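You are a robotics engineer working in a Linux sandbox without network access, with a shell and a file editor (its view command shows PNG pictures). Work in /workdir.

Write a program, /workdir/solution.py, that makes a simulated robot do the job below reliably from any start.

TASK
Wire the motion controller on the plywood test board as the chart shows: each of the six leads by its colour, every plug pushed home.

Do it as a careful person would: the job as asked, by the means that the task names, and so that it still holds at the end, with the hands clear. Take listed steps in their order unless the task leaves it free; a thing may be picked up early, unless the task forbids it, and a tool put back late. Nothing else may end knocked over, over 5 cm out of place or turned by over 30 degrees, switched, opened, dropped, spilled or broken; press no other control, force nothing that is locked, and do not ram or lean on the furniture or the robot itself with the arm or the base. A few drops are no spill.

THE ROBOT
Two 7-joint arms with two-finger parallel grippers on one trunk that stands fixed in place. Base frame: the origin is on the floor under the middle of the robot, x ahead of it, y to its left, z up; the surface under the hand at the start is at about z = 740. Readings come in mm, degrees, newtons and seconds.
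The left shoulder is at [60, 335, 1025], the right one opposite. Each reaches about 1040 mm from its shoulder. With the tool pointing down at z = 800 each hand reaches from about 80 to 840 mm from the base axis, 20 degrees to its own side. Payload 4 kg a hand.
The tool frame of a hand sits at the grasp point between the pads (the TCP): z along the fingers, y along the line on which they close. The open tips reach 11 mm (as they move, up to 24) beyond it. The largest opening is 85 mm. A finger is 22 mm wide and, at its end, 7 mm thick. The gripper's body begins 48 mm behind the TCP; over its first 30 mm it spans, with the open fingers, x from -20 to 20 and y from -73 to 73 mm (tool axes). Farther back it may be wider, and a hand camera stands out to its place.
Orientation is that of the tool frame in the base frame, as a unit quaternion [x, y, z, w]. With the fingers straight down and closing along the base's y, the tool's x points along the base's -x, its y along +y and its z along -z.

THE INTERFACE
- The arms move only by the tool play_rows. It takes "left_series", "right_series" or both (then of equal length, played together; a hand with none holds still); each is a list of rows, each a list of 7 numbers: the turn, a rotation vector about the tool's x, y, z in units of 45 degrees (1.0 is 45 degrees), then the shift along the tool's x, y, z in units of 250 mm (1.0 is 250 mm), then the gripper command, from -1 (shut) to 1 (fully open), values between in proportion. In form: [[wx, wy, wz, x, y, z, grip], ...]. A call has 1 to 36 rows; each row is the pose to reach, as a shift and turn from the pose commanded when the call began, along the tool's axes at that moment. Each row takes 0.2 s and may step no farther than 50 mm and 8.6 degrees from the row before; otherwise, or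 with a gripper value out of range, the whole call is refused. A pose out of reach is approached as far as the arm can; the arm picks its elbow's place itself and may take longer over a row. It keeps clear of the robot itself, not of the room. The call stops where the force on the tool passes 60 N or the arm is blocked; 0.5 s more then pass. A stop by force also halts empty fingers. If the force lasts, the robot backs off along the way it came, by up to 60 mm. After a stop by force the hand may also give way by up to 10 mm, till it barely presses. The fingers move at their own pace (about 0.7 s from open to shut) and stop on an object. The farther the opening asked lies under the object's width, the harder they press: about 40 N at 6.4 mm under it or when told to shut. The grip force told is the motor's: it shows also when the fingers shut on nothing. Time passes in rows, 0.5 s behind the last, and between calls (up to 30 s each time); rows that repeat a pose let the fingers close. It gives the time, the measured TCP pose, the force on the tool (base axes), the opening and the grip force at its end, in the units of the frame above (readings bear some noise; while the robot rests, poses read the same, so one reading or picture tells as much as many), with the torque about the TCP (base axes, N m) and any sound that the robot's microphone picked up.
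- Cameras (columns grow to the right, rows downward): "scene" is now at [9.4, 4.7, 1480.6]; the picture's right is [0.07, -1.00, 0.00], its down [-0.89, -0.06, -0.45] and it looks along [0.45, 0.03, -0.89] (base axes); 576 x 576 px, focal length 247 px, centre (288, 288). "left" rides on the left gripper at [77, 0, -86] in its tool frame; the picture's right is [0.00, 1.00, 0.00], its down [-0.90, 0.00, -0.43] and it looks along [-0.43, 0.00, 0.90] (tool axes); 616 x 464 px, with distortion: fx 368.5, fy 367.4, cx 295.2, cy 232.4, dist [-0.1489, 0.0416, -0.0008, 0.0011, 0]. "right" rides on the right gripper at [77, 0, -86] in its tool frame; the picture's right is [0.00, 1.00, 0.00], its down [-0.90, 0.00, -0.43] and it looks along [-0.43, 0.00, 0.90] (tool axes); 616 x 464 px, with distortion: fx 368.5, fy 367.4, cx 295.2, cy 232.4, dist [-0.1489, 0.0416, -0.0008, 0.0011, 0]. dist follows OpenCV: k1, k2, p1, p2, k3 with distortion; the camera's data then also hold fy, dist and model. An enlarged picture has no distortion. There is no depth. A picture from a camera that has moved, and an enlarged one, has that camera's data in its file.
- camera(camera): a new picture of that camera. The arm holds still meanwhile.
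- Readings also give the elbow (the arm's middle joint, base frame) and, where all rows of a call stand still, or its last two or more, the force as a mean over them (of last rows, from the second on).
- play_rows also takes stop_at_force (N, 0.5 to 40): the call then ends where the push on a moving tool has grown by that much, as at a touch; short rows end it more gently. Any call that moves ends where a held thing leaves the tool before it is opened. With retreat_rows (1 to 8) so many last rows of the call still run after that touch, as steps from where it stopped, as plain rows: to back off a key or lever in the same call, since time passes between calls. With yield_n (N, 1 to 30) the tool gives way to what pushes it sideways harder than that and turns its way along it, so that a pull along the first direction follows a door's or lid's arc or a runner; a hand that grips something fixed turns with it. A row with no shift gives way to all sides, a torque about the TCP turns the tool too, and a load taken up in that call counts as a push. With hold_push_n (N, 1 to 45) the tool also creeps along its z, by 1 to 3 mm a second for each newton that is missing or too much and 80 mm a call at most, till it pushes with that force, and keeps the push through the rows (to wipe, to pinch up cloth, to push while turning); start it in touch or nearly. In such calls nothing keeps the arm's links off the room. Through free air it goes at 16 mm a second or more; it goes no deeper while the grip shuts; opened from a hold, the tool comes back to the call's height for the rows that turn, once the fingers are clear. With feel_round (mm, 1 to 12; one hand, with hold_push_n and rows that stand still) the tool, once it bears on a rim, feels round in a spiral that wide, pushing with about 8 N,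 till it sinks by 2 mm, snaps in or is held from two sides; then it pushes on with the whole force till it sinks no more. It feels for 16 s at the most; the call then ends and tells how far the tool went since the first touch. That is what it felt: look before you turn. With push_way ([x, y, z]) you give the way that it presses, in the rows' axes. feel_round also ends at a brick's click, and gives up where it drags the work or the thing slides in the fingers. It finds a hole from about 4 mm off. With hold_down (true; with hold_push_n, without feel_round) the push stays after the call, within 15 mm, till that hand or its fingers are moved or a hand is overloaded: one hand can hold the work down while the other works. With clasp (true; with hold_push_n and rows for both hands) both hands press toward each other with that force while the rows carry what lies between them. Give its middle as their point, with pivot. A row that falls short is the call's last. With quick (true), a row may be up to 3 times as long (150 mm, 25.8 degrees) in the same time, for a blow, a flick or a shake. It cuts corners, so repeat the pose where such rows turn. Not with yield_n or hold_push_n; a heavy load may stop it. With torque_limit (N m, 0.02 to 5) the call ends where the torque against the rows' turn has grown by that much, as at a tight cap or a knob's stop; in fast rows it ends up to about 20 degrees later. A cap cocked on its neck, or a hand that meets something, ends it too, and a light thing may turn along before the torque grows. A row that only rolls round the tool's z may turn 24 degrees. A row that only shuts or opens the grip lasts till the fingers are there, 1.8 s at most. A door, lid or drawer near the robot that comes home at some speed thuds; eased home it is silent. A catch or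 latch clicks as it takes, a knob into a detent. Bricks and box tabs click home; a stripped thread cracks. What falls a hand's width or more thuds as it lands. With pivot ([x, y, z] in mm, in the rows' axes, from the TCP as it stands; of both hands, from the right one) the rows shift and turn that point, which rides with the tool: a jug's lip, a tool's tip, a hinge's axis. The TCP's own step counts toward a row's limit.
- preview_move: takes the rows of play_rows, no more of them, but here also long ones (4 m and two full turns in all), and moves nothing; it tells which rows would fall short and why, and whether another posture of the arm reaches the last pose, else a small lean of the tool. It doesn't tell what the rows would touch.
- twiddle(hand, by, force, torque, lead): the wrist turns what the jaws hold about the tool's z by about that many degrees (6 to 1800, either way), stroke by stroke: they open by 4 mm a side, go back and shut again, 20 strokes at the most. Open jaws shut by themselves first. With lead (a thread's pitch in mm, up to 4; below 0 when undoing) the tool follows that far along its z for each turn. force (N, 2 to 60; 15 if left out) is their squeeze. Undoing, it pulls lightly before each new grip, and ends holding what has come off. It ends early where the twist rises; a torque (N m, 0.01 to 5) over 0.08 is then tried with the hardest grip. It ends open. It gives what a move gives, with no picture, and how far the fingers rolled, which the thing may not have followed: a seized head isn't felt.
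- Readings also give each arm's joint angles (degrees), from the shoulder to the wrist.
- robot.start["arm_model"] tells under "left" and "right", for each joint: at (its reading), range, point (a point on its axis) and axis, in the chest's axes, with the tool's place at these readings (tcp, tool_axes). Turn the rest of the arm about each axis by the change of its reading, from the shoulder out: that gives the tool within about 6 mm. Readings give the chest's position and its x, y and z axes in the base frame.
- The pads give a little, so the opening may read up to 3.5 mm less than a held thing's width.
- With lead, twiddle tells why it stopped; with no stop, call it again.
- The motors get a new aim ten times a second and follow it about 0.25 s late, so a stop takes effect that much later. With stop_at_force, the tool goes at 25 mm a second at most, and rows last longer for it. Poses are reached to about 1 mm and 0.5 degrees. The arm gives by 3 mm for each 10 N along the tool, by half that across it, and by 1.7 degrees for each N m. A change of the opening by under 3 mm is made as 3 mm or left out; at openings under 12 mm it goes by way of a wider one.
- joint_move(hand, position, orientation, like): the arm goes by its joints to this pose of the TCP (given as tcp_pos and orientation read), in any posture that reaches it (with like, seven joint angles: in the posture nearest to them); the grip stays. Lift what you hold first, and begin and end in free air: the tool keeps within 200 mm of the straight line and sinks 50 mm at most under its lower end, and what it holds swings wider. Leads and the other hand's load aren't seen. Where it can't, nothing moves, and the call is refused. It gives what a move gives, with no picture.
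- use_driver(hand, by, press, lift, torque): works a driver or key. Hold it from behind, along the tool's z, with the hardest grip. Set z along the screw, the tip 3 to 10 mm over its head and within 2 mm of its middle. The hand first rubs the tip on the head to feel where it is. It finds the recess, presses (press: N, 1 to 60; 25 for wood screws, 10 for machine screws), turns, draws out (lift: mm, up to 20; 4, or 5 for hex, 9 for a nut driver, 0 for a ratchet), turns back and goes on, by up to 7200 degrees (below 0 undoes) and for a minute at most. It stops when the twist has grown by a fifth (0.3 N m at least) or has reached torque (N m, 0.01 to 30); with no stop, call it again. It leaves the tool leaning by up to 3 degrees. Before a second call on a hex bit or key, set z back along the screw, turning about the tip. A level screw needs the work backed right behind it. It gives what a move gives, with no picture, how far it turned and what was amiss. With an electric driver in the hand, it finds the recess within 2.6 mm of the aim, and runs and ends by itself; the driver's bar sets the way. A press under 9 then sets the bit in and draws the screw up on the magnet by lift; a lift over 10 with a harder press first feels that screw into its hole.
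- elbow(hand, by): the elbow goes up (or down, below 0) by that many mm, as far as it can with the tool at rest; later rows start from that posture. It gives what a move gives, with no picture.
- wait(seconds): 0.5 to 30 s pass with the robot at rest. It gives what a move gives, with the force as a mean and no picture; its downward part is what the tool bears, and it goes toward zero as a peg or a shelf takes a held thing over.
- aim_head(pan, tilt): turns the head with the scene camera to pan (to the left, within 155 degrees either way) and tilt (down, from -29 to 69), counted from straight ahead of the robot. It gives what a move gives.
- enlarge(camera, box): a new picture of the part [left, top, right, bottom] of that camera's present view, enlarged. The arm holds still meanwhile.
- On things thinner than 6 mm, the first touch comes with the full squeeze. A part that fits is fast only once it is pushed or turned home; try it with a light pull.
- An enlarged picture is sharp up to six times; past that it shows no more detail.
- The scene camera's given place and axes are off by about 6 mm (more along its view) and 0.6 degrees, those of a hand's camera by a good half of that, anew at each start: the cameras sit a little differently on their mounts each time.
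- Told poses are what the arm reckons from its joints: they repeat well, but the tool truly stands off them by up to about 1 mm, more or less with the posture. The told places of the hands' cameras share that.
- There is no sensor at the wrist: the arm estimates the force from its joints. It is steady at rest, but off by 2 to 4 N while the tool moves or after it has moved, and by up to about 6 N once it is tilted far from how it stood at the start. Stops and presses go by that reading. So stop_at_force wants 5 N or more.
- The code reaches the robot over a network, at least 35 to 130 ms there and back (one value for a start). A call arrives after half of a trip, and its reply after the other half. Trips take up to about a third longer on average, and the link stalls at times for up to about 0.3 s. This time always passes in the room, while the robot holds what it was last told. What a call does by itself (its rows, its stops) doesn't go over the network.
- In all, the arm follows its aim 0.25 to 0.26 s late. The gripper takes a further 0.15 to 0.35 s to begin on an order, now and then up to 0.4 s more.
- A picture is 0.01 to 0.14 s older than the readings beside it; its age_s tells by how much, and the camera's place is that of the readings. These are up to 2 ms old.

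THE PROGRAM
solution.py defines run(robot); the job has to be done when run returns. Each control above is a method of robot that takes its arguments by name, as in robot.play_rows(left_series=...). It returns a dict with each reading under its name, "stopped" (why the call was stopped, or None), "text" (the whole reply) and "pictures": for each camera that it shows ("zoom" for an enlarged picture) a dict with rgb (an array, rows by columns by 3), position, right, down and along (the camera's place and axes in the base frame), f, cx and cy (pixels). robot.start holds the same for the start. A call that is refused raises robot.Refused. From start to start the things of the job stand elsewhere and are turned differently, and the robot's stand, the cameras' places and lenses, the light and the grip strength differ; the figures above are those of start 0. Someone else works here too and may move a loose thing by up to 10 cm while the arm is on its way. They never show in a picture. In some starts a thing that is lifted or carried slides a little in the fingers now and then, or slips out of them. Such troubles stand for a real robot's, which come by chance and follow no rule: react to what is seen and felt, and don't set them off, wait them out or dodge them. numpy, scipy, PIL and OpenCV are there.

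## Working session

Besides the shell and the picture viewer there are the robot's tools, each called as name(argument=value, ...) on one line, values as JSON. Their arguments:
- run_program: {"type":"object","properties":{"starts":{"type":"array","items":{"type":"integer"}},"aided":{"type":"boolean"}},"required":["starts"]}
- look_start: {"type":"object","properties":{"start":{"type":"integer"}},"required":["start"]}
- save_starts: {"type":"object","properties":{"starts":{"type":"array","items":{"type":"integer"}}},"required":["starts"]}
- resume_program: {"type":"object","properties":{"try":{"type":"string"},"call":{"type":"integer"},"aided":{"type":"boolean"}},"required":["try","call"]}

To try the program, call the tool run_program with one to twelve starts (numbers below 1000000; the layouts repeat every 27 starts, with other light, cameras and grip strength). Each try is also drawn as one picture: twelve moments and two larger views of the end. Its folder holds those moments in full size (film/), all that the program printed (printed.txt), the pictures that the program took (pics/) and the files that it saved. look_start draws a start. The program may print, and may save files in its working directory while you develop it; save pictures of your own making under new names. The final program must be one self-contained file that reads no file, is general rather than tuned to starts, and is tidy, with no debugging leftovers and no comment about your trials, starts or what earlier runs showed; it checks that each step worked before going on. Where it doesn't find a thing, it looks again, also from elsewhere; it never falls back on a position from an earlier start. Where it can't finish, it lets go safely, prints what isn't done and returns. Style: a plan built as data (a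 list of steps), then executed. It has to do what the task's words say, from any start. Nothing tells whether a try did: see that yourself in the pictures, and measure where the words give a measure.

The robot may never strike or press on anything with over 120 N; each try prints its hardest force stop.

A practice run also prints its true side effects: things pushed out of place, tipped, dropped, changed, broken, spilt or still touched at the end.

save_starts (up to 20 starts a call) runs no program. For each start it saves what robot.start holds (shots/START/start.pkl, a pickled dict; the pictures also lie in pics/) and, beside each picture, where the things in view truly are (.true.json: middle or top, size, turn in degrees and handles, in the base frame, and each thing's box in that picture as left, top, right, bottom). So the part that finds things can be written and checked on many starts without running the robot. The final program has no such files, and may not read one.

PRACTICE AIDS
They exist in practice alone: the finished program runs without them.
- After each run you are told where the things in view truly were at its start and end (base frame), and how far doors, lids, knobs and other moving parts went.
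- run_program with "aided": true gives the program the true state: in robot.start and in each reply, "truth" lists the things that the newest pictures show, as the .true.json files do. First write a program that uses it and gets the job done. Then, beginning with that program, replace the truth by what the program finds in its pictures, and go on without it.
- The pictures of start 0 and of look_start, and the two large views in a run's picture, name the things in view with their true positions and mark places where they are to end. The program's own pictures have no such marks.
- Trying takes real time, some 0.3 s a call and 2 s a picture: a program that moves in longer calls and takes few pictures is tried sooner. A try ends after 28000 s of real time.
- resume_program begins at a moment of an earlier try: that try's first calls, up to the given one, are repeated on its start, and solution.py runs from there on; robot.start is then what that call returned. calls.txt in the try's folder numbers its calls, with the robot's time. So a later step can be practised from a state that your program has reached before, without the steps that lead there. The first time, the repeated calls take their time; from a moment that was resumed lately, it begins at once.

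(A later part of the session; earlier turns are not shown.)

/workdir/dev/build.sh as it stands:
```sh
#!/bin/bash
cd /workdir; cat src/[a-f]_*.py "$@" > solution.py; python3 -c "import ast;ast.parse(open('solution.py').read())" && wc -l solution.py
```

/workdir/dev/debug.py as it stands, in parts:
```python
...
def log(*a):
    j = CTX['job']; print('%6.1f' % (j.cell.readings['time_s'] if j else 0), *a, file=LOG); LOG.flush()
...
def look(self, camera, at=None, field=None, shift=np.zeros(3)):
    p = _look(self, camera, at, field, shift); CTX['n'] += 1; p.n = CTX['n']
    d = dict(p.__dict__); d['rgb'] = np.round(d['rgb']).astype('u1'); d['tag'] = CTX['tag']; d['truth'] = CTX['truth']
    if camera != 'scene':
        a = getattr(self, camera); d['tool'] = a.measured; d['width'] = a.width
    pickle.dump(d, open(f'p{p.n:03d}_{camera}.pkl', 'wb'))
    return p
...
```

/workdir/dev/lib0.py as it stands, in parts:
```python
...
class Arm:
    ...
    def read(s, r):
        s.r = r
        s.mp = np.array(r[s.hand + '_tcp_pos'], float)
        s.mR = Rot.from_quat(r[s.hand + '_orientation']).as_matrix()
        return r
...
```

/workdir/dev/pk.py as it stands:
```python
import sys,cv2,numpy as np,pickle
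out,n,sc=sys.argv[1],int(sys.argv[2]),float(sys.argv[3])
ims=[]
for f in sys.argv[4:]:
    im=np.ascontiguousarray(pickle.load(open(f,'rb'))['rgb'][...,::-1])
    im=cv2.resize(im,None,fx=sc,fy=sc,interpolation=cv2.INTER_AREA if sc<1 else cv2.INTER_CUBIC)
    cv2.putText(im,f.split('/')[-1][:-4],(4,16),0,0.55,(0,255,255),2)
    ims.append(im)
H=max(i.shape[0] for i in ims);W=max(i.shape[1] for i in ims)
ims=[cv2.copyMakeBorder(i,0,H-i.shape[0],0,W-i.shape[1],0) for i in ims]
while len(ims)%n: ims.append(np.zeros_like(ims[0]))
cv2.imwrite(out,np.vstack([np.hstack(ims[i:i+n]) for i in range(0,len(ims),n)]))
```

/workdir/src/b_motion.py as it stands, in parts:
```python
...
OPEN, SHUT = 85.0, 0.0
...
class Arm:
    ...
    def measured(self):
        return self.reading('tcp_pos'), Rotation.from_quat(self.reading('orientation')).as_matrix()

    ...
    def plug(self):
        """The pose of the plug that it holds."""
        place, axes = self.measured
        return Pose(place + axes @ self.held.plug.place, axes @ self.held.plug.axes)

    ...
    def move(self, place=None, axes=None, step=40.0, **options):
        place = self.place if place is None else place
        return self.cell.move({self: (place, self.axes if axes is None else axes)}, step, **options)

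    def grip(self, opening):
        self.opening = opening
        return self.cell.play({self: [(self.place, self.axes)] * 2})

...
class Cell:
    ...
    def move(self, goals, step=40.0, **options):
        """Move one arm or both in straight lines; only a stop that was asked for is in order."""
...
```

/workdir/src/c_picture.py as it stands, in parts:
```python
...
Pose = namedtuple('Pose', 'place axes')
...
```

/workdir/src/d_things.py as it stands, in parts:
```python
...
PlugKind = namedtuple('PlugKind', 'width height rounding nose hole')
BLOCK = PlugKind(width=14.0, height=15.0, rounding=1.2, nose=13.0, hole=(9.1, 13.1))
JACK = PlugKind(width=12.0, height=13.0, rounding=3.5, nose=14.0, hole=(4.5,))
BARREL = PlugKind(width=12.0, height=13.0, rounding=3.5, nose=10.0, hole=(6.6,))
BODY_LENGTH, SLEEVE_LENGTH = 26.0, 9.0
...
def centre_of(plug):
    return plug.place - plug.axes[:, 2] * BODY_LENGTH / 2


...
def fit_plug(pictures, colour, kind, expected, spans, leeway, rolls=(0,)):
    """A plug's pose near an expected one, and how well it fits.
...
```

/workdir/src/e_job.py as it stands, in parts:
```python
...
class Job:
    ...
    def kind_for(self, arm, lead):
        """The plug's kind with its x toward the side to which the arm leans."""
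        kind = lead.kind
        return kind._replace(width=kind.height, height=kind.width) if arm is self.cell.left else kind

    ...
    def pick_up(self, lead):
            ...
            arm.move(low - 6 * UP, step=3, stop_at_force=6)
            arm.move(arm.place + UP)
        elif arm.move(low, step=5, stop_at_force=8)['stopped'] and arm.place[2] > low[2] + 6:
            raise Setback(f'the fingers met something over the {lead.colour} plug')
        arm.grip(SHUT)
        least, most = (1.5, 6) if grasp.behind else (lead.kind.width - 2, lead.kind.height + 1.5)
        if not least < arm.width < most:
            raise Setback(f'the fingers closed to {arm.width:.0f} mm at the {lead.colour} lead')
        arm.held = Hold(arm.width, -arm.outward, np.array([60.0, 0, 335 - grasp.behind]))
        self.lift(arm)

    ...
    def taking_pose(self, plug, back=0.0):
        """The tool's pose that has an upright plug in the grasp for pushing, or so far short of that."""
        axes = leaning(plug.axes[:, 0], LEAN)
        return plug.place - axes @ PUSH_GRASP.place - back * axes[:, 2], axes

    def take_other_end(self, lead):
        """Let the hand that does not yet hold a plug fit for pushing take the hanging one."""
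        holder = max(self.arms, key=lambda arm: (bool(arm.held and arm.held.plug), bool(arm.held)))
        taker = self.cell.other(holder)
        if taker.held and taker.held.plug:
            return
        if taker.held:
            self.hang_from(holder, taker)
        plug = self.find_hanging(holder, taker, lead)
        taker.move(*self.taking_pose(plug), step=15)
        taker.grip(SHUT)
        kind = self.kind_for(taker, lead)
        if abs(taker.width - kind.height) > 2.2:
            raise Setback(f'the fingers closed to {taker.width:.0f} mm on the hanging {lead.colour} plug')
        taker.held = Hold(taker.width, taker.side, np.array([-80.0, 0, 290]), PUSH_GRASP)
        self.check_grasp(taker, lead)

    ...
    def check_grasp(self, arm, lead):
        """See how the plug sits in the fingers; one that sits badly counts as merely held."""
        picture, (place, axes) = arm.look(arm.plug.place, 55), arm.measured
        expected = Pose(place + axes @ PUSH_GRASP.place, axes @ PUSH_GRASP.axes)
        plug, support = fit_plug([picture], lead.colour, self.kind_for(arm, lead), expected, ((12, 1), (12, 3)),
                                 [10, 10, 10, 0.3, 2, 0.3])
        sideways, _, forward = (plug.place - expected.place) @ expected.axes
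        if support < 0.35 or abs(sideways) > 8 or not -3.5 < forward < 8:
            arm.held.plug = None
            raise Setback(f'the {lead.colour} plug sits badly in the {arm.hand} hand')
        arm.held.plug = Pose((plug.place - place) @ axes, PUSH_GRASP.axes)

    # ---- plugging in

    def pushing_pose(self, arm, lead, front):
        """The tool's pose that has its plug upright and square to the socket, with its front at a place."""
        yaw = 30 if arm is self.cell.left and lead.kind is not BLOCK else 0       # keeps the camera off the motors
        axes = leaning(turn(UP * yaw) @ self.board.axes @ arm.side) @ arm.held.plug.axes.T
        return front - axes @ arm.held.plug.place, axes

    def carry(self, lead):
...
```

run_program(starts=[3,12], aided=true)

```text
start 3: the program ran to its end; ended at 114 s after 44 calls; force stops 0; side effects: cw probe plug in is still touched; cw probe plug out is still touched; picture: runs/012_start3/film.png
truly, at the start (base frame, mm): red lead middle [605.0, -400.0, 743.0]; red plug middle [590.0, -296.0, 747.0], turned -89.0 degrees; red plug middle [630.0, -298.0, 747.0], turned -82.0 degrees; green lead middle [732.0, 343.0, 743.0]; green plug middle [694.0, 245.0, 747.0], turned -95.0 degrees; green plug middle [734.0, 238.0, 747.0], turned -92.0 degrees; blue lead middle [473.0, -288.0, 743.0]; blue plug middle [419.0, -197.0, 747.0], turned -67.0 degrees; blue plug middle [457.0, -184.0, 747.0], turned -60.0 degrees; yellow lead middle [521.0, 253.0, 743.0]; yellow plug middle [453.0, 173.0, 746.0], turned -115.0 degrees; yellow plug middle [487.0, 153.0, 746.0], turned -106.0 degrees; white lead middle [720.0, -396.0, 743.0]; white plug middle [678.0, -300.0, 746.0], turned -76.0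 degrees; white plug middle [717.0, -291.0, 746.0], turned -61.0 degrees; black lead middle [614.0, 297.0, 743.0]
truly, at the end (base frame, mm): red lead middle [605.0, -400.0, 743.0]; red plug middle [590.0, -296.0, 747.0], turned -89.0 degrees; red plug middle [630.0, -298.0, 747.0], turned -82.0 degrees; green lead middle [732.0, 343.0, 743.0]; green plug middle [694.0, 245.0, 747.0], turned -95.0 degrees; green plug middle [734.0, 238.0, 747.0], turned -92.0 degrees; blue lead middle [473.0, -288.0, 743.0]; blue plug middle [419.0, -197.0, 747.0], turned -67.0 degrees; blue plug middle [457.0, -184.0, 747.0], turned -60.0 degrees; yellow lead middle [521.0, 253.0, 743.0]; yellow plug middle [453.0, 173.0, 746.0], turned -115.0 degrees; yellow plug middle [487.0, 153.0, 746.0], turned -106.0 degrees; white lead middle [414.0, -27.0, 957.0]; white plug middle [406.0, -91.0, 1099.0], turned -85.0 degrees; white plug middle [400.0, -22.0, 778.0], turned -82.0 degrees; black lead middle [614.0, 297.0, 743.0]
CRASH ^^^^^^^^^^^^
  File "solution.py", line 1120, in g
    try: r = f(self, *a, **k)
             ~^^^^^^^^^^^^^^^
  File "solution.py", line 977, in check_grasp
    raise Setback(f'the {lead.colour} plug sits badly in the {arm.hand} hand')
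<run_path>.Setback: the white plug sits badly in the left hand

start 12: the program ran to its end; ended at 103 s after 44 calls; force stops 0; side effects: cw probe plug in is still touched; cw probe plug out is still touched; picture: runs/012_start12/film.png
truly, at the start (base frame, mm): red lead middle [628.0, -246.0, 743.0]; red plug middle [648.0, -143.0, 747.0], turned -108.0 degrees; red plug middle [685.0, -158.0, 747.0], turned -101.0 degrees; green lead middle [767.0, 497.0, 743.0]; green plug middle [736.0, 397.0, 747.0], turned -91.0 degrees; green plug middle [775.0, 393.0, 747.0], turned -88.0 degrees; blue lead middle [499.0, -161.0, 743.0]; blue plug middle [457.0, -65.0, 747.0], turned -74.0 degrees; blue plug middle [496.0, -56.0, 747.0], turned -67.0 degrees; yellow lead middle [600.0, 466.0, 743.0]; yellow plug middle [563.0, 368.0, 746.0], turned -96.0 degrees; yellow plug middle [602.0, 361.0, 746.0], turned -86.0 degrees; white lead middle [778.0, -209.0, 743.0]; white plug middle [772.0, -104.0, 746.0], turned -97.0 degrees; white plug middle [812.0, -110.0, 746.0], turned -81.0 degrees; black lead middle [704.0, 508.0, 743.0]
truly, at the end (base frame, mm): red lead middle [628.0, -246.0, 743.0]; red plug middle [648.0, -143.0, 747.0], turned -108.0 degrees; red plug middle [685.0, -158.0, 747.0], turned -101.0 degrees; green lead middle [767.0, 497.0, 743.0]; green plug middle [736.0, 397.0, 747.0], turned -91.0 degrees; green plug middle [775.0, 393.0, 747.0], turned -88.0 degrees; blue lead middle [499.0, -161.0, 743.0]; blue plug middle [457.0, -65.0, 747.0], turned -74.0 degrees; blue plug middle [496.0, -56.0, 747.0], turned -67.0 degrees; yellow lead middle [600.0, 466.0, 743.0]; yellow plug middle [563.0, 368.0, 746.0],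 turned -96.0 degrees; yellow plug middle [602.0, 361.0, 746.0], turned -86.0 degrees; white lead middle [465.0, 128.0, 959.0]; white plug middle [457.0, 61.0, 1098.0], turned 35.0 degrees; white plug middle [451.0, 135.0, 780.0], turned -82.0 degrees; black lead middle [704.0, 508.0, 743.0]
CRASH ^^^^^^^^^^^^
  File "solution.py", line 1120, in g
    try: r = f(self, *a, **k)
             ~^^^^^^^^^^^^^^^
  File "solution.py", line 977, in check_grasp
    raise Setback(f'the {lead.colour} plug sits badly in the {arm.hand} hand')
<run_path>.Setback: the white plug sits badly in the left hand
```

```bash
cd /workdir; for s in 3 12; do cut -c1-330 runs/012_start$s/log.txt | grep -v "^  File\|^    [a-z~]\|^  *[~^]"; done; ls runs/012_start3; python3 dev/pk.py out/a.png 4 0.75 $(ls runs/012_start3/p0*.pkl | tail -4) $(ls runs/012_start12/p0*.pkl | tail -4)
```

```text
   0.0 > find_board 
  26.3     spot_board pic1 -> [<[562. -30. 782.] z[ 0.  0. 57.] x[57.  0.  0.]> 0.88]
  26.3 > calibrate left
  39.4 > calibrate right
  49.3 > survey 
  55.5     fit_board [pic4] -> [<[555.4 -26.4 782.5] z[ 0.  0. 57.] x[57.  0. -0.]> 0.95]
  55.5 > pick_up white
  55.5 > find_lead white
  61.7     spot_plugs pic5 -> []
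  61.7     spot_plugs pic6 -> [[0.89385664 <[ 699.1 -306.6  747. ] z[-6. 57.  0.] x[-57.  -6.   0.]>] [0.8765955 <[ 739.6 -297.6  747. ] z[-6. 57.  0.] x[-57.  -6.   0.]>]]
  71.7 > best_grasp right white
  71.7     spot_plugs pic7 -> [[0.9126451 <[ 713.  -280.1  747. ] z[-18.  54.   0.] x[-54. -18.   0.]>] [0.872601 <[ 676.6 -288.6  747. ] z[-6. 57.  0.] x[-57.  -6.   0.]>]]
  71.7   < best_grasp Grasp(1.12 [ 678.4 -303.6  746.5] 26.0 0) | l [ 480.   340.1 1060.1] w30.4 F[0.6 0.8 1.6] q[ -7  16  -8  86   2  79 -90] | r [ 701.  -319.4  850.8] w29.6 F[-0.4  0.   0. ] q[ 18  55  40  64 -35  67 -64]
  84.0   < pick_up None | l [ 480.   340.1 1060.1] w30.4 F[-2.7 -0.2  2.3] q[ -7  16  -8  86   2  79 -90] | r [ 405.1 -303.3 1145. ] w12.0 F[-1.3 -0.5 -0.3] q[ 43   4  42  85  -3  92 -77]
  84.0 > take_other_end white
  84.0 > find_hanging right left white
 109.0     fit_plug [pic8] exp <[405.4 -26.4 785.5] z[ -0.  -0. -57.] x[ 0. 57.  0.]> -> [<[399.7 -25.6 763.2] z[ -1.  -0. -57.] x[-11.  56.  -0.]> 1.00] d [ -5.6   0.8 -22.3]
 111.1     fit_plug [pic9] exp <[399.7 -25.6 763.2] z[  0.  -0. -57.] x[-11.  56.   0.]> -> [<[399.5 -22.3 766.3] z[ -2.  -0. -57.] x[-8. 57. -0.]> 0.93] d [-0.2  3.3  3.1]
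 111.1   < find_hanging <[399.5 -22.3 766.3] z[ -2.  -0. -57.] x[-8. 57. -0.]> | l [394.2   4.8 816.5] w60.4 F[-0.1 -1.   3.6] q[ -8  48 -50 126 -58  -8 -66] | r [ 405.   -86.3 1119.9] w12.0 F[-1.6  0.2  0.2] q[48 15 19 76 -5 90 59]
 114.1 > check_grasp left white
 114.1     fit_plug [pic10] exp <[399.7 -21.1 764.6] z[ -0.   0. -57.] x[-8. 57.  0.]> -> [<[398.6 -13.1 771.3] z[ -0.   0. -57.] x[-8. 57.  0.]> 0.42] d [-1.1  8.   6.6]
 114.1   SETBACK in check_grasp the white plug sits badly in the left hand
 114.1   SETBACK in take_other_end the white plug sits badly in the left hand
 114.1 Traceback (most recent call last):
<run_path>.Setback: the white plug sits badly in the left hand

 114.1 END
   0.0 > find_board 
  16.3     spot_board pic1 -> [<[604. 126. 782.] z[ 0.  0. 57.] x[57.  0.  0.]> 0.79]
  16.3 > calibrate left
  25.8 > calibrate right
  36.1 > survey 
  42.4     fit_board [pic4] -> [<[606.5 125.4 781. ] z[ 0. -0. 57.] x[57. -1. -0.]> 0.97]
  42.4 > pick_up white
  42.4 > find_lead white
  48.2     spot_plugs pic5 -> []
  48.2     spot_plugs pic6 -> [[0.92337954 <[787.4 -98.1 745.5] z[ 6. 57.  0.] x[-57.   6.   0.]>] [0.919286 <[ 827.9 -104.1  745.5] z[ 6. 57.  0.] x[-57.   6.   0.]>]]
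  58.0 > best_grasp right white
  58.0     spot_plugs pic7 -> [[0.92955047 <[ 812.9 -101.1  745.5] z[ 6. 57.  0.] x[-57.   6.   0.]>] [0.9047638 <[772.4 -93.6 745.5] z[ 6. 57.  0.] x[-57.   6.   0.]>]]
  58.0   < best_grasp Grasp(1.01 [ 770.7 -106.6  745. ] 26.0 0) | l [ 480.   339.9 1060. ] w30.4 F[0.8 0.2 0.7] q[ -6  16  -7  86   2  79 -90] | r [ 785.9 -113.2  847.3] w30.0 F[ 0.9  0.7 -0.1] q[  26   68   37   33  -34   73 -104]
  71.2   < pick_up None | l [ 480.1  339.9 1060. ] w30.4 F[1.1 0.9 1.7] q[ -6  16  -7  86   2  79 -90] | r [ 457.1 -107.  1144.6] w12.2 F[1.5 1.1 0.5] q[  56   23   45   65  -16   98 -112]
  71.2 > take_other_end white
  71.2 > find_hanging right left white
  95.9     fit_plug [pic8] exp <[456.5 125.4 784. ] z[ -0.  -0. -57.] x[ 0. 57.  0.]> -> [<[451.4 127.1 765. ] z[ -1.  -1. -57.] x[-15.  55.  -0.]> 1.00] d [ -5.1   1.6 -19. ]
  97.8     fit_plug [pic9] exp <[451.4 127.1 765. ] z[  0.  -0. -57.] x[-15.  55.   0.]> -> [<[451.  129.5 768.2] z[ -3.  -1. -57.] x[-8. 57. -0.]> 0.98] d [-0.3  2.5  3.2]
  97.8   < find_hanging <[451.  129.5 768.2] z[ -3.  -1. -57.] x[-8. 57. -0.]> | l [443.6 155.5 820.3] w60.4 F[ 2.1 -0.6  1.7] q[-21  39 -29 126 -64  18 -44] | r [ 456.8   64.9 1119.6] w12.2 F[-0.3  0.7 -1.1] q[ 46  37   5  41  -3 103  47]
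 102.9 > check_grasp left white
 102.9     fit_plug [pic10] exp <[451.3 128.9 769. ] z[  0.  -0. -57.] x[-8. 57. -0.]> -> [<[449.7 138.6 771.7] z[  0.  -0. -57.] x[-8. 57. -0.]> 0.44] d [-1.6  9.8  2.7]
 102.9   SETBACK in check_grasp the white plug sits badly in the left hand
 102.9   SETBACK in take_other_end the white plug sits badly in the left hand
 102.9 Traceback (most recent call last):
<run_path>.Setback: the white plug sits badly in the left hand

 102.9 END
calls.txt
f008_plug.pkl
f009_plug.pkl
f010_plug.pkl
film
film.png
log.txt
p001_scene.pkl
p002_left.pkl
p003_right.pkl
p004_right.pkl
p005_scene.pkl
p006_scene.pkl
p007_right.pkl
p008_left.pkl
p009_left.pkl
p010_left.pkl
pics
printed.txt
solution.py
```

View /workdir/out/a.png

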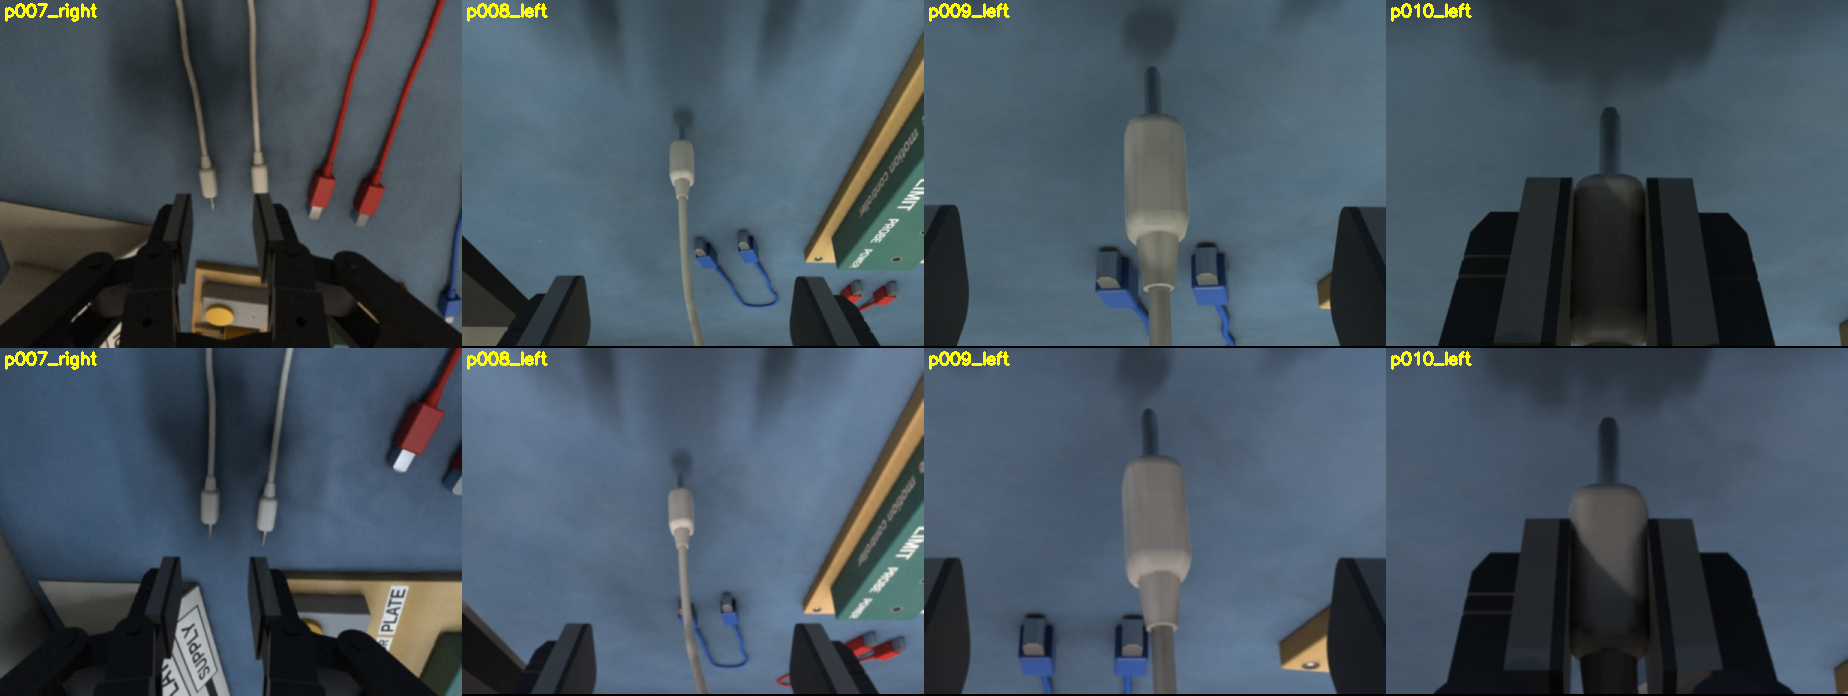

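```bash
cd /workdir; python3 - <<'E'
s=open('src/e_job.py').read()
s=s.replace("np.array([60.0, 0, 335 - grasp.behind])","np.array([57.0, 0, 350 - grasp.behind])")
s=s.replace('''        taker.move(*self.taking_pose(plug), step=15)
        taker.grip(SHUT)
        kind = self.kind_for(taker, lead)
''','''        taker.move(*self.taking_pose(plug), step=15)
        kind = self.kind_for(taker, lead)
        seen, support = fit_plug([taker.look(centre_of(plug), 60)], lead.colour, kind, plug, ((8, 1), (12, 4)), [20, 20, 20, 3, 1, 10])
        taker.move(taker.place + self.taking_pose(Pose(seen.place, plug.axes))[0] - taker.measured[0])
        taker.grip(SHUT)
''')
a=s.index("        picture, (place, axes) = arm.look(arm.plug.place, 55)"); b=s.index("    # ---- plugging in")
s=s[:a]+"        arm.look(arm.plug.place - 6 * arm.plug.axes[:, 2], 60)\n\n"+s[b:]
open('src/e_job.py','w').write(s)
s=open('src/d_things.py').read()
s=s.replace("JACK = PlugKind(width=12.0, height=13.0","JACK = PlugKind(width=12.4, height=13.2").replace("BARREL = PlugKind(width=12.0, height=13.0","BARREL = PlugKind(width=12.4, height=13.2")
open('src/d_things.py','w').write(s)
E
dev/build.sh dev/debug.py; cat > dev/lg.sh <<'E'
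#!/bin/bash
# usage: lg.sh run_dir [width]
cut -c1-${2:-260} $1/log.txt | grep -v "^  File\|^    [a-z~]\|^  *[~^]"
E
chmod +x dev/lg.sh
```

```text
1127 solution.py
```

run_program(starts=[3,12], aided=true)

```text
start 3: the program ran to its end; ended at 272 s after 96 calls; force stops 0; side effects: cw probe plug in is still touched; cw probe plug out is still touched; picture: runs/013_start3/film.png
truly, at the start (base frame, mm): red lead middle [605.0, -400.0, 743.0]; red plug middle [590.0, -296.0, 747.0], turned -89.0 degrees; red plug middle [630.0, -298.0, 747.0], turned -82.0 degrees; green lead middle [732.0, 343.0, 743.0]; green plug middle [694.0, 245.0, 747.0], turned -95.0 degrees; green plug middle [734.0, 238.0, 747.0], turned -92.0 degrees; blue lead middle [473.0, -288.0, 743.0]; blue plug middle [419.0, -197.0, 747.0], turned -67.0 degrees; blue plug middle [457.0, -184.0, 747.0], turned -60.0 degrees; yellow lead middle [521.0, 253.0, 743.0]; yellow plug middle [453.0, 173.0, 746.0], turned -115.0 degrees; yellow plug middle [487.0, 153.0, 746.0], turned -106.0 degrees; white lead middle [720.0, -396.0, 743.0]; white plug middle [678.0, -300.0, 746.0], turned -76.0 degrees; white plug middle [717.0, -291.0, 746.0], turned -61.0 degrees; black lead middle [614.0, 297.0, 743.0]
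truly, at the end (base frame, mm): red lead middle [605.0, -400.0, 743.0]; red plug middle [590.0, -296.0, 747.0], turned -89.0 degrees; red plug middle [630.0, -298.0, 747.0], turned -82.0 degrees; green lead middle [732.0, 343.0, 743.0]; green plug middle [694.0, 245.0, 747.0], turned -95.0 degrees; green plug middle [734.0, 238.0, 747.0], turned -92.0 degrees; blue lead middle [473.0, -288.0, 743.0]; blue plug middle [419.0, -197.0, 747.0], turned -67.0 degrees; blue plug middle [457.0, -184.0, 747.0], turned -60.0 degrees; yellow lead middle [521.0, 253.0, 743.0]; yellow plug middle [453.0, 173.0, 746.0], turned -115.0 degrees; yellow plug middle [487.0, 153.0, 746.0], turned -106.0 degrees; white lead middle [608.0, -166.0, 859.0]; white plug middle [558.0, -89.0, 849.0], turned 90.0 degrees; white plug middle [658.0, -171.0, 841.0], turned -60.0 degrees; black lead middle [614.0, 297.0, 743.0]
CRASH ^^^^^^^^
  File "solution.py", line 1114, in g
    try: r = f(self, *a, **k)
             ~^^^^^^^^^^^^^^^
  File "solution.py", line 1029, in plug_in
    raise Setback(f'the {lead.colour} plug does not go into {self.socket_for(arm, lead)}')
<run_path>.Setback: the white plug does not go into PLATE

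start 12: the program ran to its end; ended at 298 s after 125 calls; force stops 0; side effects: cw limit plug in is still touched; cw limit lead is still touched; picture: runs/013_start12/film.png
truly, at the start (base frame, mm): red lead middle [628.0, -246.0, 743.0]; red plug middle [648.0, -143.0, 747.0], turned -108.0 degrees; red plug middle [685.0, -158.0, 747.0], turned -101.0 degrees; green lead middle [767.0, 497.0, 743.0]; green plug middle [736.0, 397.0, 747.0], turned -91.0 degrees; green plug middle [775.0, 393.0, 747.0], turned -88.0 degrees; blue lead middle [499.0, -161.0, 743.0]; blue plug middle [457.0, -65.0, 747.0], turned -74.0 degrees; blue plug middle [496.0, -56.0, 747.0], turned -67.0 degrees; yellow lead middle [600.0, 466.0, 743.0]; yellow plug middle [563.0, 368.0, 746.0], turned -96.0 degrees; yellow plug middle [602.0, 361.0, 746.0], turned -86.0 degrees; white lead middle [778.0, -209.0, 743.0]; white plug middle [772.0, -104.0, 746.0], turned -97.0 degrees; white plug middle [812.0, -110.0, 746.0], turned -81.0 degrees; black lead middle [704.0, 508.0, 743.0]
truly, at the end (base frame, mm): red lead middle [628.0, -246.0, 743.0]; red plug middle [648.0, -143.0, 747.0], turned -108.0 degrees; red plug middle [685.0, -158.0, 747.0], turned -101.0 degrees; green lead middle [767.0, 497.0, 743.0]; green plug middle [736.0, 397.0, 747.0], turned -91.0 degrees; green plug middle [775.0, 393.0, 747.0], turned -88.0 degrees; blue lead middle [499.0, -161.0, 743.0]; blue plug middle [457.0, -65.0, 747.0], turned -74.0 degrees; blue plug middle [496.0, -56.0, 747.0], turned -67.0 degrees; yellow lead middle [453.0, 219.0, 994.0]; yellow plug middle [376.0, 125.0, 1055.0], turned -90.0 degrees; yellow plug middle [422.0, 329.0, 894.0], turned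 -53.0 degrees; white lead middle [666.0, -16.0, 804.0]; white plug middle [610.0, 62.0, 793.0], turned 89.0 degrees; white plug middle [714.0, -23.0, 785.0], turned -59.0 degrees; black lead middle [704.0, 508.0, 743.0]
CRASH taker, lead)
  File "solution.py", line 1114, in g
    try: r = f(self, *a, **k)
             ~^^^^^^^^^^^^^^^
  File "solution.py", line 953, in find_hanging
    raise Setback(f'the {lead.colour} plug does not hang where it should')
<run_path>.Setback: the yellow plug does not hang where it should
```

```bash
cd /workdir; dev/lg.sh runs/013_start3 300 | sed -n '16,200p'
```

```text
  84.4 > find_hanging right left white
 109.3     fit_plug [pic8] exp <[405.  -26.2 785.3] z[ -0.  -0. -57.] x[ 0. 57.  0.]> -> [<[403.  -26.6 778.9] z[ -1.  -0. -57.] x[-10.  56.  -0.]> 1.00] d [-2.  -0.4 -6.4]
 111.5     fit_plug [pic9] exp <[403.  -26.6 778.9] z[  0.  -0. -57.] x[-10.  56.   0.]> -> [<[403.4 -23.5 783.4] z[ -2.  -0. -57.] x[-7. 57. -0.]> 0.98] d [0.4 3.1 4.5]
 111.5   < find_hanging <[403.4 -23.5 783.4] z[ -2.  -0. -57.] x[-7. 57. -0.]> | l [395.4   4.2 833.5] w60.4 F[ 0.9 -2.1  1.4] q[ -5  42 -44 125 -60   0 -66] | r [ 406.   -82.9 1135.9] w12.0 F[-1.8  0.2  0.9] q[46 15 16 72 -4 93 58]
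 112.8     fit_plug [pic10] exp <[403.4 -23.5 783.4] z[ -2.  -0. -57.] x[-7. 57. -0.]> -> [<[404.9 -45.5 774.1] z[ -1.  -0. -57.] x[-7. 57. -0.]> 0.61] d [  1.5 -22.1  -9.3]
 115.6 > check_grasp left white
 115.6   < take_other_end None | l [403.1 -32.4 804. ] w12.0 F[-0.5  1.   3.7] q[  1  48 -42 120 -58  -1 -65] held [ 6.5  0.  32. ] | r [ 405.9  -82.9 1135.9] w12.0 F[-1.9 -0.1 -0.3] q[46 15 16 72 -4 93 58]
 115.6 > take_other_end white
 115.6 > hang_from left right
 124.7   < hang_from None | l [ 403.7   54.8 1075.3] w12.0 F[0.6 1.  1.8] q[  29   18  -14   79    5   83 -133] held [ 6.5  0.  32. ] | r [ 405.3 -170.8  890.4] w44.8 F[-0.6  0.9 -0.2] q[ 11  25  19 123 -56  54 139]
 124.7 > find_hanging left right white
 147.7     fit_plug [pic12] exp <[405.  -26.2 785.3] z[  0.   0. -57.] x[-57.  -0.   0.]> -> [<[402.9  -2.9 783. ] z[  0.   8. -57.] x[-57.   3.   0.]> 1.00] d [-2.2 23.3 -2.2]
 149.7     fit_plug [pic13] exp <[402.9  -2.9 783. ] z[  0.  -0. -57.] x[-57.   3.   0.]> -> [<[405.6  -2.8 782.6] z[  0.   8. -57.] x[-57.  -3.  -1.]> 0.98] d [ 2.7  0.1 -0.5]
 149.7   < find_hanging <[405.6  -2.8 782.6] z[  0.   8. -57.] x[-57.  -3.  -1.]> | l [ 403.7   54.8 1075.3] w12.0 F[-0.4  0.   0.1] q[  29   18  -14   79    5   83 -133] held [ 6.5  0.  32. ] | r [373.9  -0.6 838. ] w59.6 F[-0.4 -0.6 -0.8] q[ 64  34  -6 121  73  38  44]
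 151.2     fit_plug [pic14] exp <[405.6  -2.8 782.6] z[  0.   8. -57.] x[-57.  -3.  -1.]> -> [<[407.8  -2.3 782.3] z[  0.   9. -57.] x[-56. -10.  -2.]> 0.84] d [ 2.2  0.5 -0.3]
 154.0 > check_grasp right white
 154.0   < take_other_end None | l [ 403.7   54.8 1075.3] w12.0 F[-0.5 -0.1  0.2] q[  29   18  -14   79    5   83 -133] held [ 6.5  0.  32. ] | r [395.3  -2.8 812.8] w13.2 F[-1.6 -0.5 -0.5] q[ 63  36  -1 124  90  30  36] held [ 6.5  0.  32. ]
 154.0 > carry white
 163.7   < carry None | l [ 651.3 -161.3  863.4] w12.0 F[-2.6 -0.5  4.3] q[  31   53   -6   68  -21   28 -138] held [ 6.5  0.  32. ] | r [543.  -89.3 871.6] w12.8 F[-2.1 -1.  -0.5] q[ 52  31  19 116  65  12  81] held [ 6.5  0.  32. ]
 163.7 > plug_in white left
 163.7 > aim left white
 165.5     fit_socket [pic16] [ 662.7 -172.3  774.3] d [ 2.5  1.1 -0. ] q 1.00
 165.5 > check_grasp left white
 167.9     fit_socket [pic16 pic18] [ 662.4 -171.8  774.8] d [-0.3  0.5  0.5] q 1.00
 170.0   < aim <[ 662.4 -171.8  774.8] z[ 0.  0. 57.] x[57.  0. -0.]> | l [ 654.  -160.4  821.4] w12.0 F[-2.1 -0.7  4.3] q[  30   57   -8   69  -22   24 -135] held [ 6.5  0.  32. ] | r [543.2 -89.3 872. ] w12.8 F[-2.  -1.3 -0.6] q[ 52  31  19 116  65  12  81] held [ 6.5  0.  32. ]
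 170.0 > press left
 188.0       ! play_rows {'hold_push_n': 20.0, 'feel_round': 5} ['the left tool went since the first touch: [-1.2, -7.9, -0.1]']
 188.0   < press False | l [ 652.9 -168.7  807. ] w12.0 F[ 0.1  1.1 11.2] q[  30   59   -8   68  -24   23 -132] held [ 6.5  0.  32. ] | r [543.2 -89.3 872.1] w12.8 F[-0.1 -1.2 -1.1] q[ 52  31  19 116  65  12  81] held [ 6.5  0.  32. ]
 188.0 > press left
 195.6       ! play_rows {'hold_push_n': 20.0, 'pivot': [6.45, 0.0, 32.0]} []
 195.6   < press False | l [ 653.3 -169.9  806.8] w12.0 F[-0.9  4.2 19.9] q[  30   59   -8   69  -25   22 -130] held [ 6.5  0.  32. ] | r [543.3 -89.2 872.1] w13.2 F[-1.1 -2.  -0.4] q[ 52  31  19 116  65  12  81] held [ 6.5  0.  32. ]
 195.6 > press left
 197.8       ! play_rows {'hold_push_n': 2} []
 197.8   < press False | l [ 647.9 -170.5  809.2] w12.0 F[-0.9  1.8  3.9] q[  31   58   -7   68  -25   24 -131] held [ 6.5  0.  32. ] | r [543.4 -89.3 872.2] w13.2 F[-2.2 -1.9 -1. ] q[ 52  31  19 116  65  12  81] held [ 6.5  0.  32. ]
 197.8 > unplug left
 201.0 > aim left white
 202.8     fit_socket [pic19] [ 662.8 -171.7  774.3] d [ 2.6  1.6 -0. ] q 1.00
 202.8 > check_grasp left white
 205.1     fit_socket [pic19 pic21] [ 662.4 -171.3  774.8] d [-0.4  0.4  0.5] q 0.98
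 207.2   < aim <[ 662.4 -171.3  774.8] z[ 0.  0. 57.] x[57.  0. -0.]> | l [ 656.7 -160.6  821.4] w12.0 F[-1.3  0.9  5.3] q[  31   57   -5   68  -26   26 -132] held [ 6.5  0.  32. ] | r [543.6 -89.3 871.9] w13.2 F[-1.7 -2.1 -0.8] q[ 52  31  19 116  65  12  81] held [ 6.5  0.  32. ]
 207.2 > press left
 221.6       ! play_rows {'hold_push_n': 20.0, 'feel_round': 5} ['the left tool went since the first touch: [-8.2, -8.9, -0.1]']
 221.6   < press False | l [ 648.6 -169.5  806.6] w12.0 F[ 5.7 -0.6 12.7] q[  32   58   -6   69  -28   24 -129] held [ 6.5  0.  32. ] | r [542.  -88.6 871.6] w13.2 F[-4.7 -1.  -1.7] q[ 52  31  19 116  65  12  80] held [ 6.5  0.  32. ]
 221.6 > press left
 229.2       ! play_rows {'hold_push_n': 20.0, 'pivot': [6.45, 0.0, 32.0]} []
 229.2   < press False | l [ 648.9 -169.3  806.4] w12.0 F[ 1.2  4.2 20.7] q[  31   58   -6   70  -30   23 -127] held [ 6.5  0.  32. ] | r [542.  -88.9 871.8] w13.2 F[-3.9 -1.5 -1.3] q[ 52  31  19 116  65  12  80] held [ 6.5  0.  32. ]
 229.2 > press left
 231.4       ! play_rows {'hold_push_n': 2} []
 231.4   < press False | l [ 644.8 -168.1  806.6] w12.0 F[ 3.9 -1.   0.5] q[  31   58   -5   69  -29   25 -127] held [ 6.5  0.  32. ] | r [542. -89. 873.] w13.2 F[-6.6 -1.   1.2] q[ 52  31  20 117  66  12  80] held [ 6.5  0.  32. ]
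 231.4 > unplug left
 234.6 > aim left white
 236.4     fit_socket [pic22] [ 662.7 -172.2  774.3] d [ 2.4  1.2 -0. ] q 1.00
 236.4 > check_grasp left white
 238.7     fit_socket [pic22 pic24] [ 662.6 -172.   774.5] d [-0.1  0.2  0.2] q 1.00
 240.9   < aim <[ 662.6 -172.   774.5] z[ 0.  0. 57.] x[57.  0. -0.]> | l [ 656.3 -160.7  820.6] w12.0 F[-1.   0.7  3.1] q[  33   57   -2   68  -30   26 -130] held [ 6.5  0.  32. ] | r [543.2 -89.5 871.9] w13.2 F[-1.1 -0.1 -0.4] q[ 52  31  19 116  65  12  81] held [ 6.5  0.  32. ]
 240.9 > press left
 258.9       ! play_rows {'hold_push_n': 20.0, 'feel_round': 5} ['the left tool went since the first touch: [4.9, -1.1, -0.1]']
 258.9   < press False | l [ 661.2 -161.7  806.8] w12.0 F[ 1.3  5.5 11. ] q[  33   58   -2   68  -32   24 -128] held [ 6.5  0.  32. ] | r [543.1 -89.4 872. ] w13.2 F[-0.6 -0.3 -0.4] q[ 52  31  19 116  65  12  81] held [ 6.5  0.  32. ]
 258.9 > press left
 266.4       ! play_rows {'hold_push_n': 20.0, 'pivot': [6.45, 0.0, 32.0]} []
 266.4   < press False | l [ 661.1 -162.   806.8] w12.0 F[-5.4 11.5 21.5] q[  33   58   -2   69  -33   23 -126] held [ 6.5  0.  32. ] | r [542.9 -89.3 872.2] w13.2 F[-1.6 -0.6 -0.4] q[ 52  31  19 116  65  12  81] held [ 6.5  0.  32. ]
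 266.4 > press left
 268.6       ! play_rows {'hold_push_n': 2} []
 268.6   < press False | l [ 654.3 -167.2  810. ] w12.0 F[-1.1 -0.3  2.2] q[  34   58   -1   68  -33   25 -127] held [ 6.5  0.  32. ] | r [543.2 -89.5 871.9] w13.2 F[-1.7 -0.6 -0.8] q[ 52  31  19 116  65  12  81] held [ 6.5  0.  32. ]
 268.6 > unplug left
 271.9   SETBACK in plug_in the white plug does not go into PLATE
 271.9 Traceback (most recent call last):
<run_path>.Setback: the white plug does not go into PLATE

 271.9 END
```

```bash
cd /workdir; dev/lg.sh runs/013_start12 300 | sed -n '16,200p' | grep -v "^ *[0-9.]* >"; python3 dev/pk.py out/a.png 6 0.5 $(ls runs/013_start3/p0*.pkl | sed -n '9,24p') $(ls runs/013_start12/p0*.pkl | tail -20)
```

```text
  98.9     fit_plug [pic8] exp <[456.7 124.8 784.1] z[ -0.  -0. -57.] x[ 0. 57.  0.]> -> [<[451.1 120.  769.3] z[ -0.  -0. -57.] x[-23.  52.   0.]> 1.00] d [ -5.6  -4.8 -14.8]
 120.7     fit_plug [pic9] exp <[456.7 124.8 784.1] z[ -0.  -0. -57.] x[ 0. 57.  0.]> -> [<[450.8 129.  776.9] z[ -1.  -0. -57.] x[-13.  56.   0.]> 1.00] d [-6.   4.2 -7.2]
 122.6     fit_plug [pic10] exp <[450.8 129.  776.9] z[  0.  -0. -57.] x[-13.  56.   0.]> -> [<[451.7 131.  780.2] z[ -3.  -1. -57.] x[-11.  56.  -0.]> 0.91] d [0.9 2.  3.3]
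 122.6   < find_hanging <[451.7 131.  780.2] z[ -3.  -1. -57.] x[-11.  56.  -0.]> | l [443.8 159.1 831.6] w60.4 F[3.5 0.5 1.4] q[-19  36 -25 125 -58  23 -49] | r [ 432.4   73.  1134.4] w12.2 F[ 0.1  0.9 -0.8] q[ 51  35  10  41  -6 104  22]
 125.6     fit_plug [pic11] exp <[451.7 131.  780.2] z[ -3.  -1. -57.] x[-11.  56.  -0.]> -> [<[459.9 136.1 782.6] z[ -1.  -0. -57.] x[-3. 57. -0.]> 0.50] d [8.2 5.1 2.4]
 128.5   < take_other_end None | l [457.5 148.7 812.2] w12.2 F[ 1.7 -1.6  1.1] q[-17  40 -26 122 -56  22 -50] held [ 6.5  0.  32. ] | r [ 432.4   73.  1134.4] w12.2 F[-0.1  1.3 -0.5] q[ 51  35  10  41  -6 104  22]
 138.8   < hang_from None | l [ 456.4  204.9 1074. ] w12.2 F[ 1.1 -0.4 -0.7] q[  26   14   12   85   -3   81 -104] held [ 6.5  0.  32. ] | r [389.5 -23.4 911.9] w45.2 F[-0.2  1.7 -1.3] q[ 41  18   7 119 -30  28  57]
 162.2     fit_plug [pic13] exp <[456.7 124.8 784.1] z[  0.   0. -57.] x[-57.  -0.   0.]> -> [<[462.2 150.3 760.6] z[  0.   5. -57.] x[-57.   6.   0.]> 0.77] d [  5.5  25.5 -23.5]
 164.5     fit_plug [pic14] exp <[462.2 150.3 760.6] z[  0.  -0. -57.] x[-57.   6.   0.]> -> [<[456.1 151.8 766.9] z[  1.   8. -57.] x[-57.   6.  -0.]> 0.52] d [-6.1  1.6  6.3]
 164.5   < find_hanging <[456.1 151.8 766.9] z[  1.   8. -57.] x[-57.   6.  -0.]> | l [ 456.4  204.9 1074.1] w12.2 F[ 0.7 -0.2  1.3] q[  26   14   12   85   -3   81 -104] held [ 6.5  0.  32. ] | r [430.9 153.7 815.1] w60.0 F[ 0.6  2.  -0.4] q[73 50  8 87 43 42 73]
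 165.7     fit_plug [pic15] exp <[456.1 151.8 766.9] z[  1.   8. -57.] x[-57.   6.  -0.]> -> [<[459.1 151.7 764.4] z[  1.   9. -57.] x[-57.  -5.  -2.]> 0.74] d [ 3.  -0.2 -2.5]
 168.4   < take_other_end None | l [ 456.4  204.9 1074. ] w12.2 F[ 0.7 -0.1  1.4] q[  26   14   12   85   -3   81 -104] held [ 6.5  0.  32. ] | r [445.9 153.5 794.7] w13.3 F[1.  1.4 0. ] q[72 52  8 86 44 40 73] held [ 6.5  0.  32. ]
 177.9   < carry None | l [702.1 -12.2 860.8] w12.2 F[ 2.2 -0.3  1.4] q[  22   51    7   73  -49   39 -104] held [ 6.5  0.  32. ] | r [591.9  62.8 870.2] w13.3 F[0.9 1.1 0.4] q[ 53  44   9  87  39  31 101] held [ 6.5  0.  32. ]
 179.7     fit_socket [pic17] [712.8 -23.5 773.1] d [ 3.7  0.8 -0. ] q 1.00
 181.9     fit_socket [pic17 pic19] [712.1 -22.4 774.3] d [-0.7  1.1  1.2] q 1.00
 184.0   < aim <[712.1 -22.4 774.3] z[ 0. -0. 57.] x[57. -1. -0.]> | l [705.7 -10.1 820. ] w12.2 F[ 2.6 -0.2  2.3] q[  21   54    5   74  -51   35 -100] held [ 6.5  0.  32. ] | r [592.   62.9 870.5] w13.3 F[0.9 1.  0.4] q[ 53  44   9  87  39  31 101] held [ 6.5  0.  32. ]
 193.2       ! play_rows {'hold_push_n': 20.0, 'feel_round': 5} ['the left tool went since the first touch: [1.5, -3.3, -14.5]', 'heard: snap', 'stopped in row 3 (left hand): it sank and bears again, or is held from two sides; the commanded pose is now the measured one']
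 193.2   < press True | l [707.3 -13.6 803.2] w12.2 F[2.1 0.2 2.4] q[ 20  56   2  76 -54  29 -96] held [ 6.5  0.  32. ] | r [592.   62.8 870.5] w13.3 F[ 0.1  1.9 -1.3] q[ 53  44   9  87  39  31 101] held [ 6.5  0.  32. ]
 193.2   < plug_in None | l [707.3 -13.6 803.2] w12.2 F[2.1 0.2 2.4] q[ 20  56   2  76 -54  29 -96] held [ 6.5  0.  32. ] | r [592.   62.8 870.5] w13.3 F[ 0.1  1.9 -1.3] q[ 53  44   9  87  39  31 101] held [ 6.5  0.  32. ]
 195.0     fit_socket [pic20] [609.4  62.5 781.1] d [3.3 0.8 0. ] q 1.00
 197.1     fit_socket [pic20 pic22] [607.6  62.5 782.7] d [-1.8 -0.   1.6] q 0.96
 199.2   < aim <[607.6  62.5 782.7] z[ 0. -0. 57.] x[57. -1. -0.]> | l [707.3 -13.6 803.2] w12.2 F[2.1 0.2 2.6] q[ 20  56   2  76 -54  29 -96] held [ 6.5  0.  32. ] | r [593.7  63.3 828.9] w13.3 F[0.9 1.9 0.1] q[55 48 12 88 41 26 96] held [ 6.5  0.  32. ]
 203.5       ! play_rows {'hold_push_n': 20.0, 'feel_round': 5} ['the right tool went since the first touch: [-3.9, 0.1, -13.5]', 'heard: snap', 'stopped in row 3 (right hand): it sank and bears again, or is held from two sides; the commanded pose is now the measured one']
 203.5   < press True | l [707.3 -13.6 803.2] w12.2 F[2.4 0.6 2.6] q[ 20  56   2  76 -54  29 -96] held [ 6.5  0.  32. ] | r [591.7  62.1 812.7] w13.3 F[2.4 2.4 0.5] q[66 52 26 93 47 18 82] held [ 6.5  0.  32. ]
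 203.5   < plug_in None | l [707.3 -13.6 803.2] w12.2 F[2.4 0.6 2.6] q[ 20  56   2  76 -54  29 -96] held [ 6.5  0.  32. ] | r [591.7  62.1 812.7] w13.3 F[2.4 2.4 0.5] q[66 52 26 93 47 18 82] held [ 6.5  0.  32. ]
 216.9     spot_plugs pic23 -> [[0.86991835 <[571.6 363.6 745.7] z[ -6. -57.   0.] x[57. -6.  0.]>] [0.8462312 <[612.1 356.1 745.7] z[ -6. -57.   0.] x[57. -6.  0.]>]]
 221.1     spot_plugs pic24 -> [[0.97856694 <[601.6 351.6 745.7] z[ -6. -57.   0.] x[57. -6.  0.]>] [0.96233195 <[561.1 357.6 745.7] z[ -6. -57.   0.] x[57. -6.  0.]>]]
 221.1   < best_grasp Grasp(1.18 [602.3 363.5 745.1] 26.4 0) | l [573.3 376.3 848.1] w30.0 F[1.  1.1 2.8] q[ -9  40  -6  88   5  53 -82] | r [ 479.9 -290.5 1059.6] w30.0 F[0.  1.1 0.1] q[12 16  9 86 -2 79 87]
 232.5   < pick_up None | l [ 456.9  363.  1158.9] w12.2 F[ 2.1 -0.5  0.5] q[ -9  12  -5  72   1  96 -78] | r [ 479.9 -290.4 1059.6] w30.0 F[ 0.3  0.2 -0.4] q[12 16  9 86 -2 79 87]
 258.4     fit_plug [pic25] exp <[456.7 124.8 784.1] z[  0.   0. -57.] x[-57.  -0.   0.]> -> [<[463.5 116.1 773.1] z[  0.   2. -57.] x[-56.  11.   0.]> 0.91] d [  6.8  -8.7 -11. ]
 260.3     fit_plug [pic26] exp <[463.5 116.1 773.1] z[  0.  -0. -57.] x[-56.  11.   0.]> -> [<[461.3 117.3 775.3] z[  0.   3. -57.] x[-57.   3.  -0.]> 0.95] d [-2.2  1.3  2.2]
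 260.3   < find_hanging <[461.3 117.3 775.3] z[  0.   3. -57.] x[-57.   3.  -0.]> | l [ 456.5  181.5 1133.2] w12.2 F[0.6 0.5 1.5] q[ -6  19 -40  72  12  93  58] | r [434.5 121.8 827.2] w60.0 F[0.5 2.  0.6] q[64 48 -6 89 54 50 63]
 261.5     fit_plug [pic27] exp <[461.3 117.3 775.3] z[  0.   3. -57.] x[-57.   3.  -0.]> -> [<[469.1 116.1 772.7] z[  0.   3. -57.] x[-56.  10.   0.]> 0.82] d [ 7.8 -1.2 -2.6]
 264.1   < take_other_end None | l [ 456.5  181.5 1133.2] w12.2 F[0.7 0.3 1.7] q[ -6  19 -40  72  12  93  58] | r [455.7 116.7 802.2] w13.3 F[ 1.2  2.5 -0.1] q[62 49 -4 94 62 41 63] held [ 6.5  0.  32. ]
 273.2   < hang_from None | l [456.7 287.1 911.2] w45.2 F[ 2.  -1.3  2.2] q[-38  30 -40 107  -4  50  95] | r [ 376.7  125.1 1074. ] w13.3 F[ 1.3  1.4 -1.4] q[ 44  37 -26  52  16  94 116] held [ 6.5  0.  32. ]
 298.3     fit_plug [pic29] exp <[456.7 124.8 784.1] z[ -0.  -0. -57.] x[ 0. 57.  0.]> -> [<[382.8 227.  765.2] z[  0.   0. -57.] x[-41.  41.   0.]> 0.00] d [-73.9 102.3 -18.9]
 298.3   SETBACK in find_hanging the yellow plug does not hang where it should
 298.3   SETBACK in take_other_end the yellow plug does not hang where it should
 298.3 Traceback (most recent call last):
<run_path>.Setback: the yellow plug does not hang where it should

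 298.3 END
```

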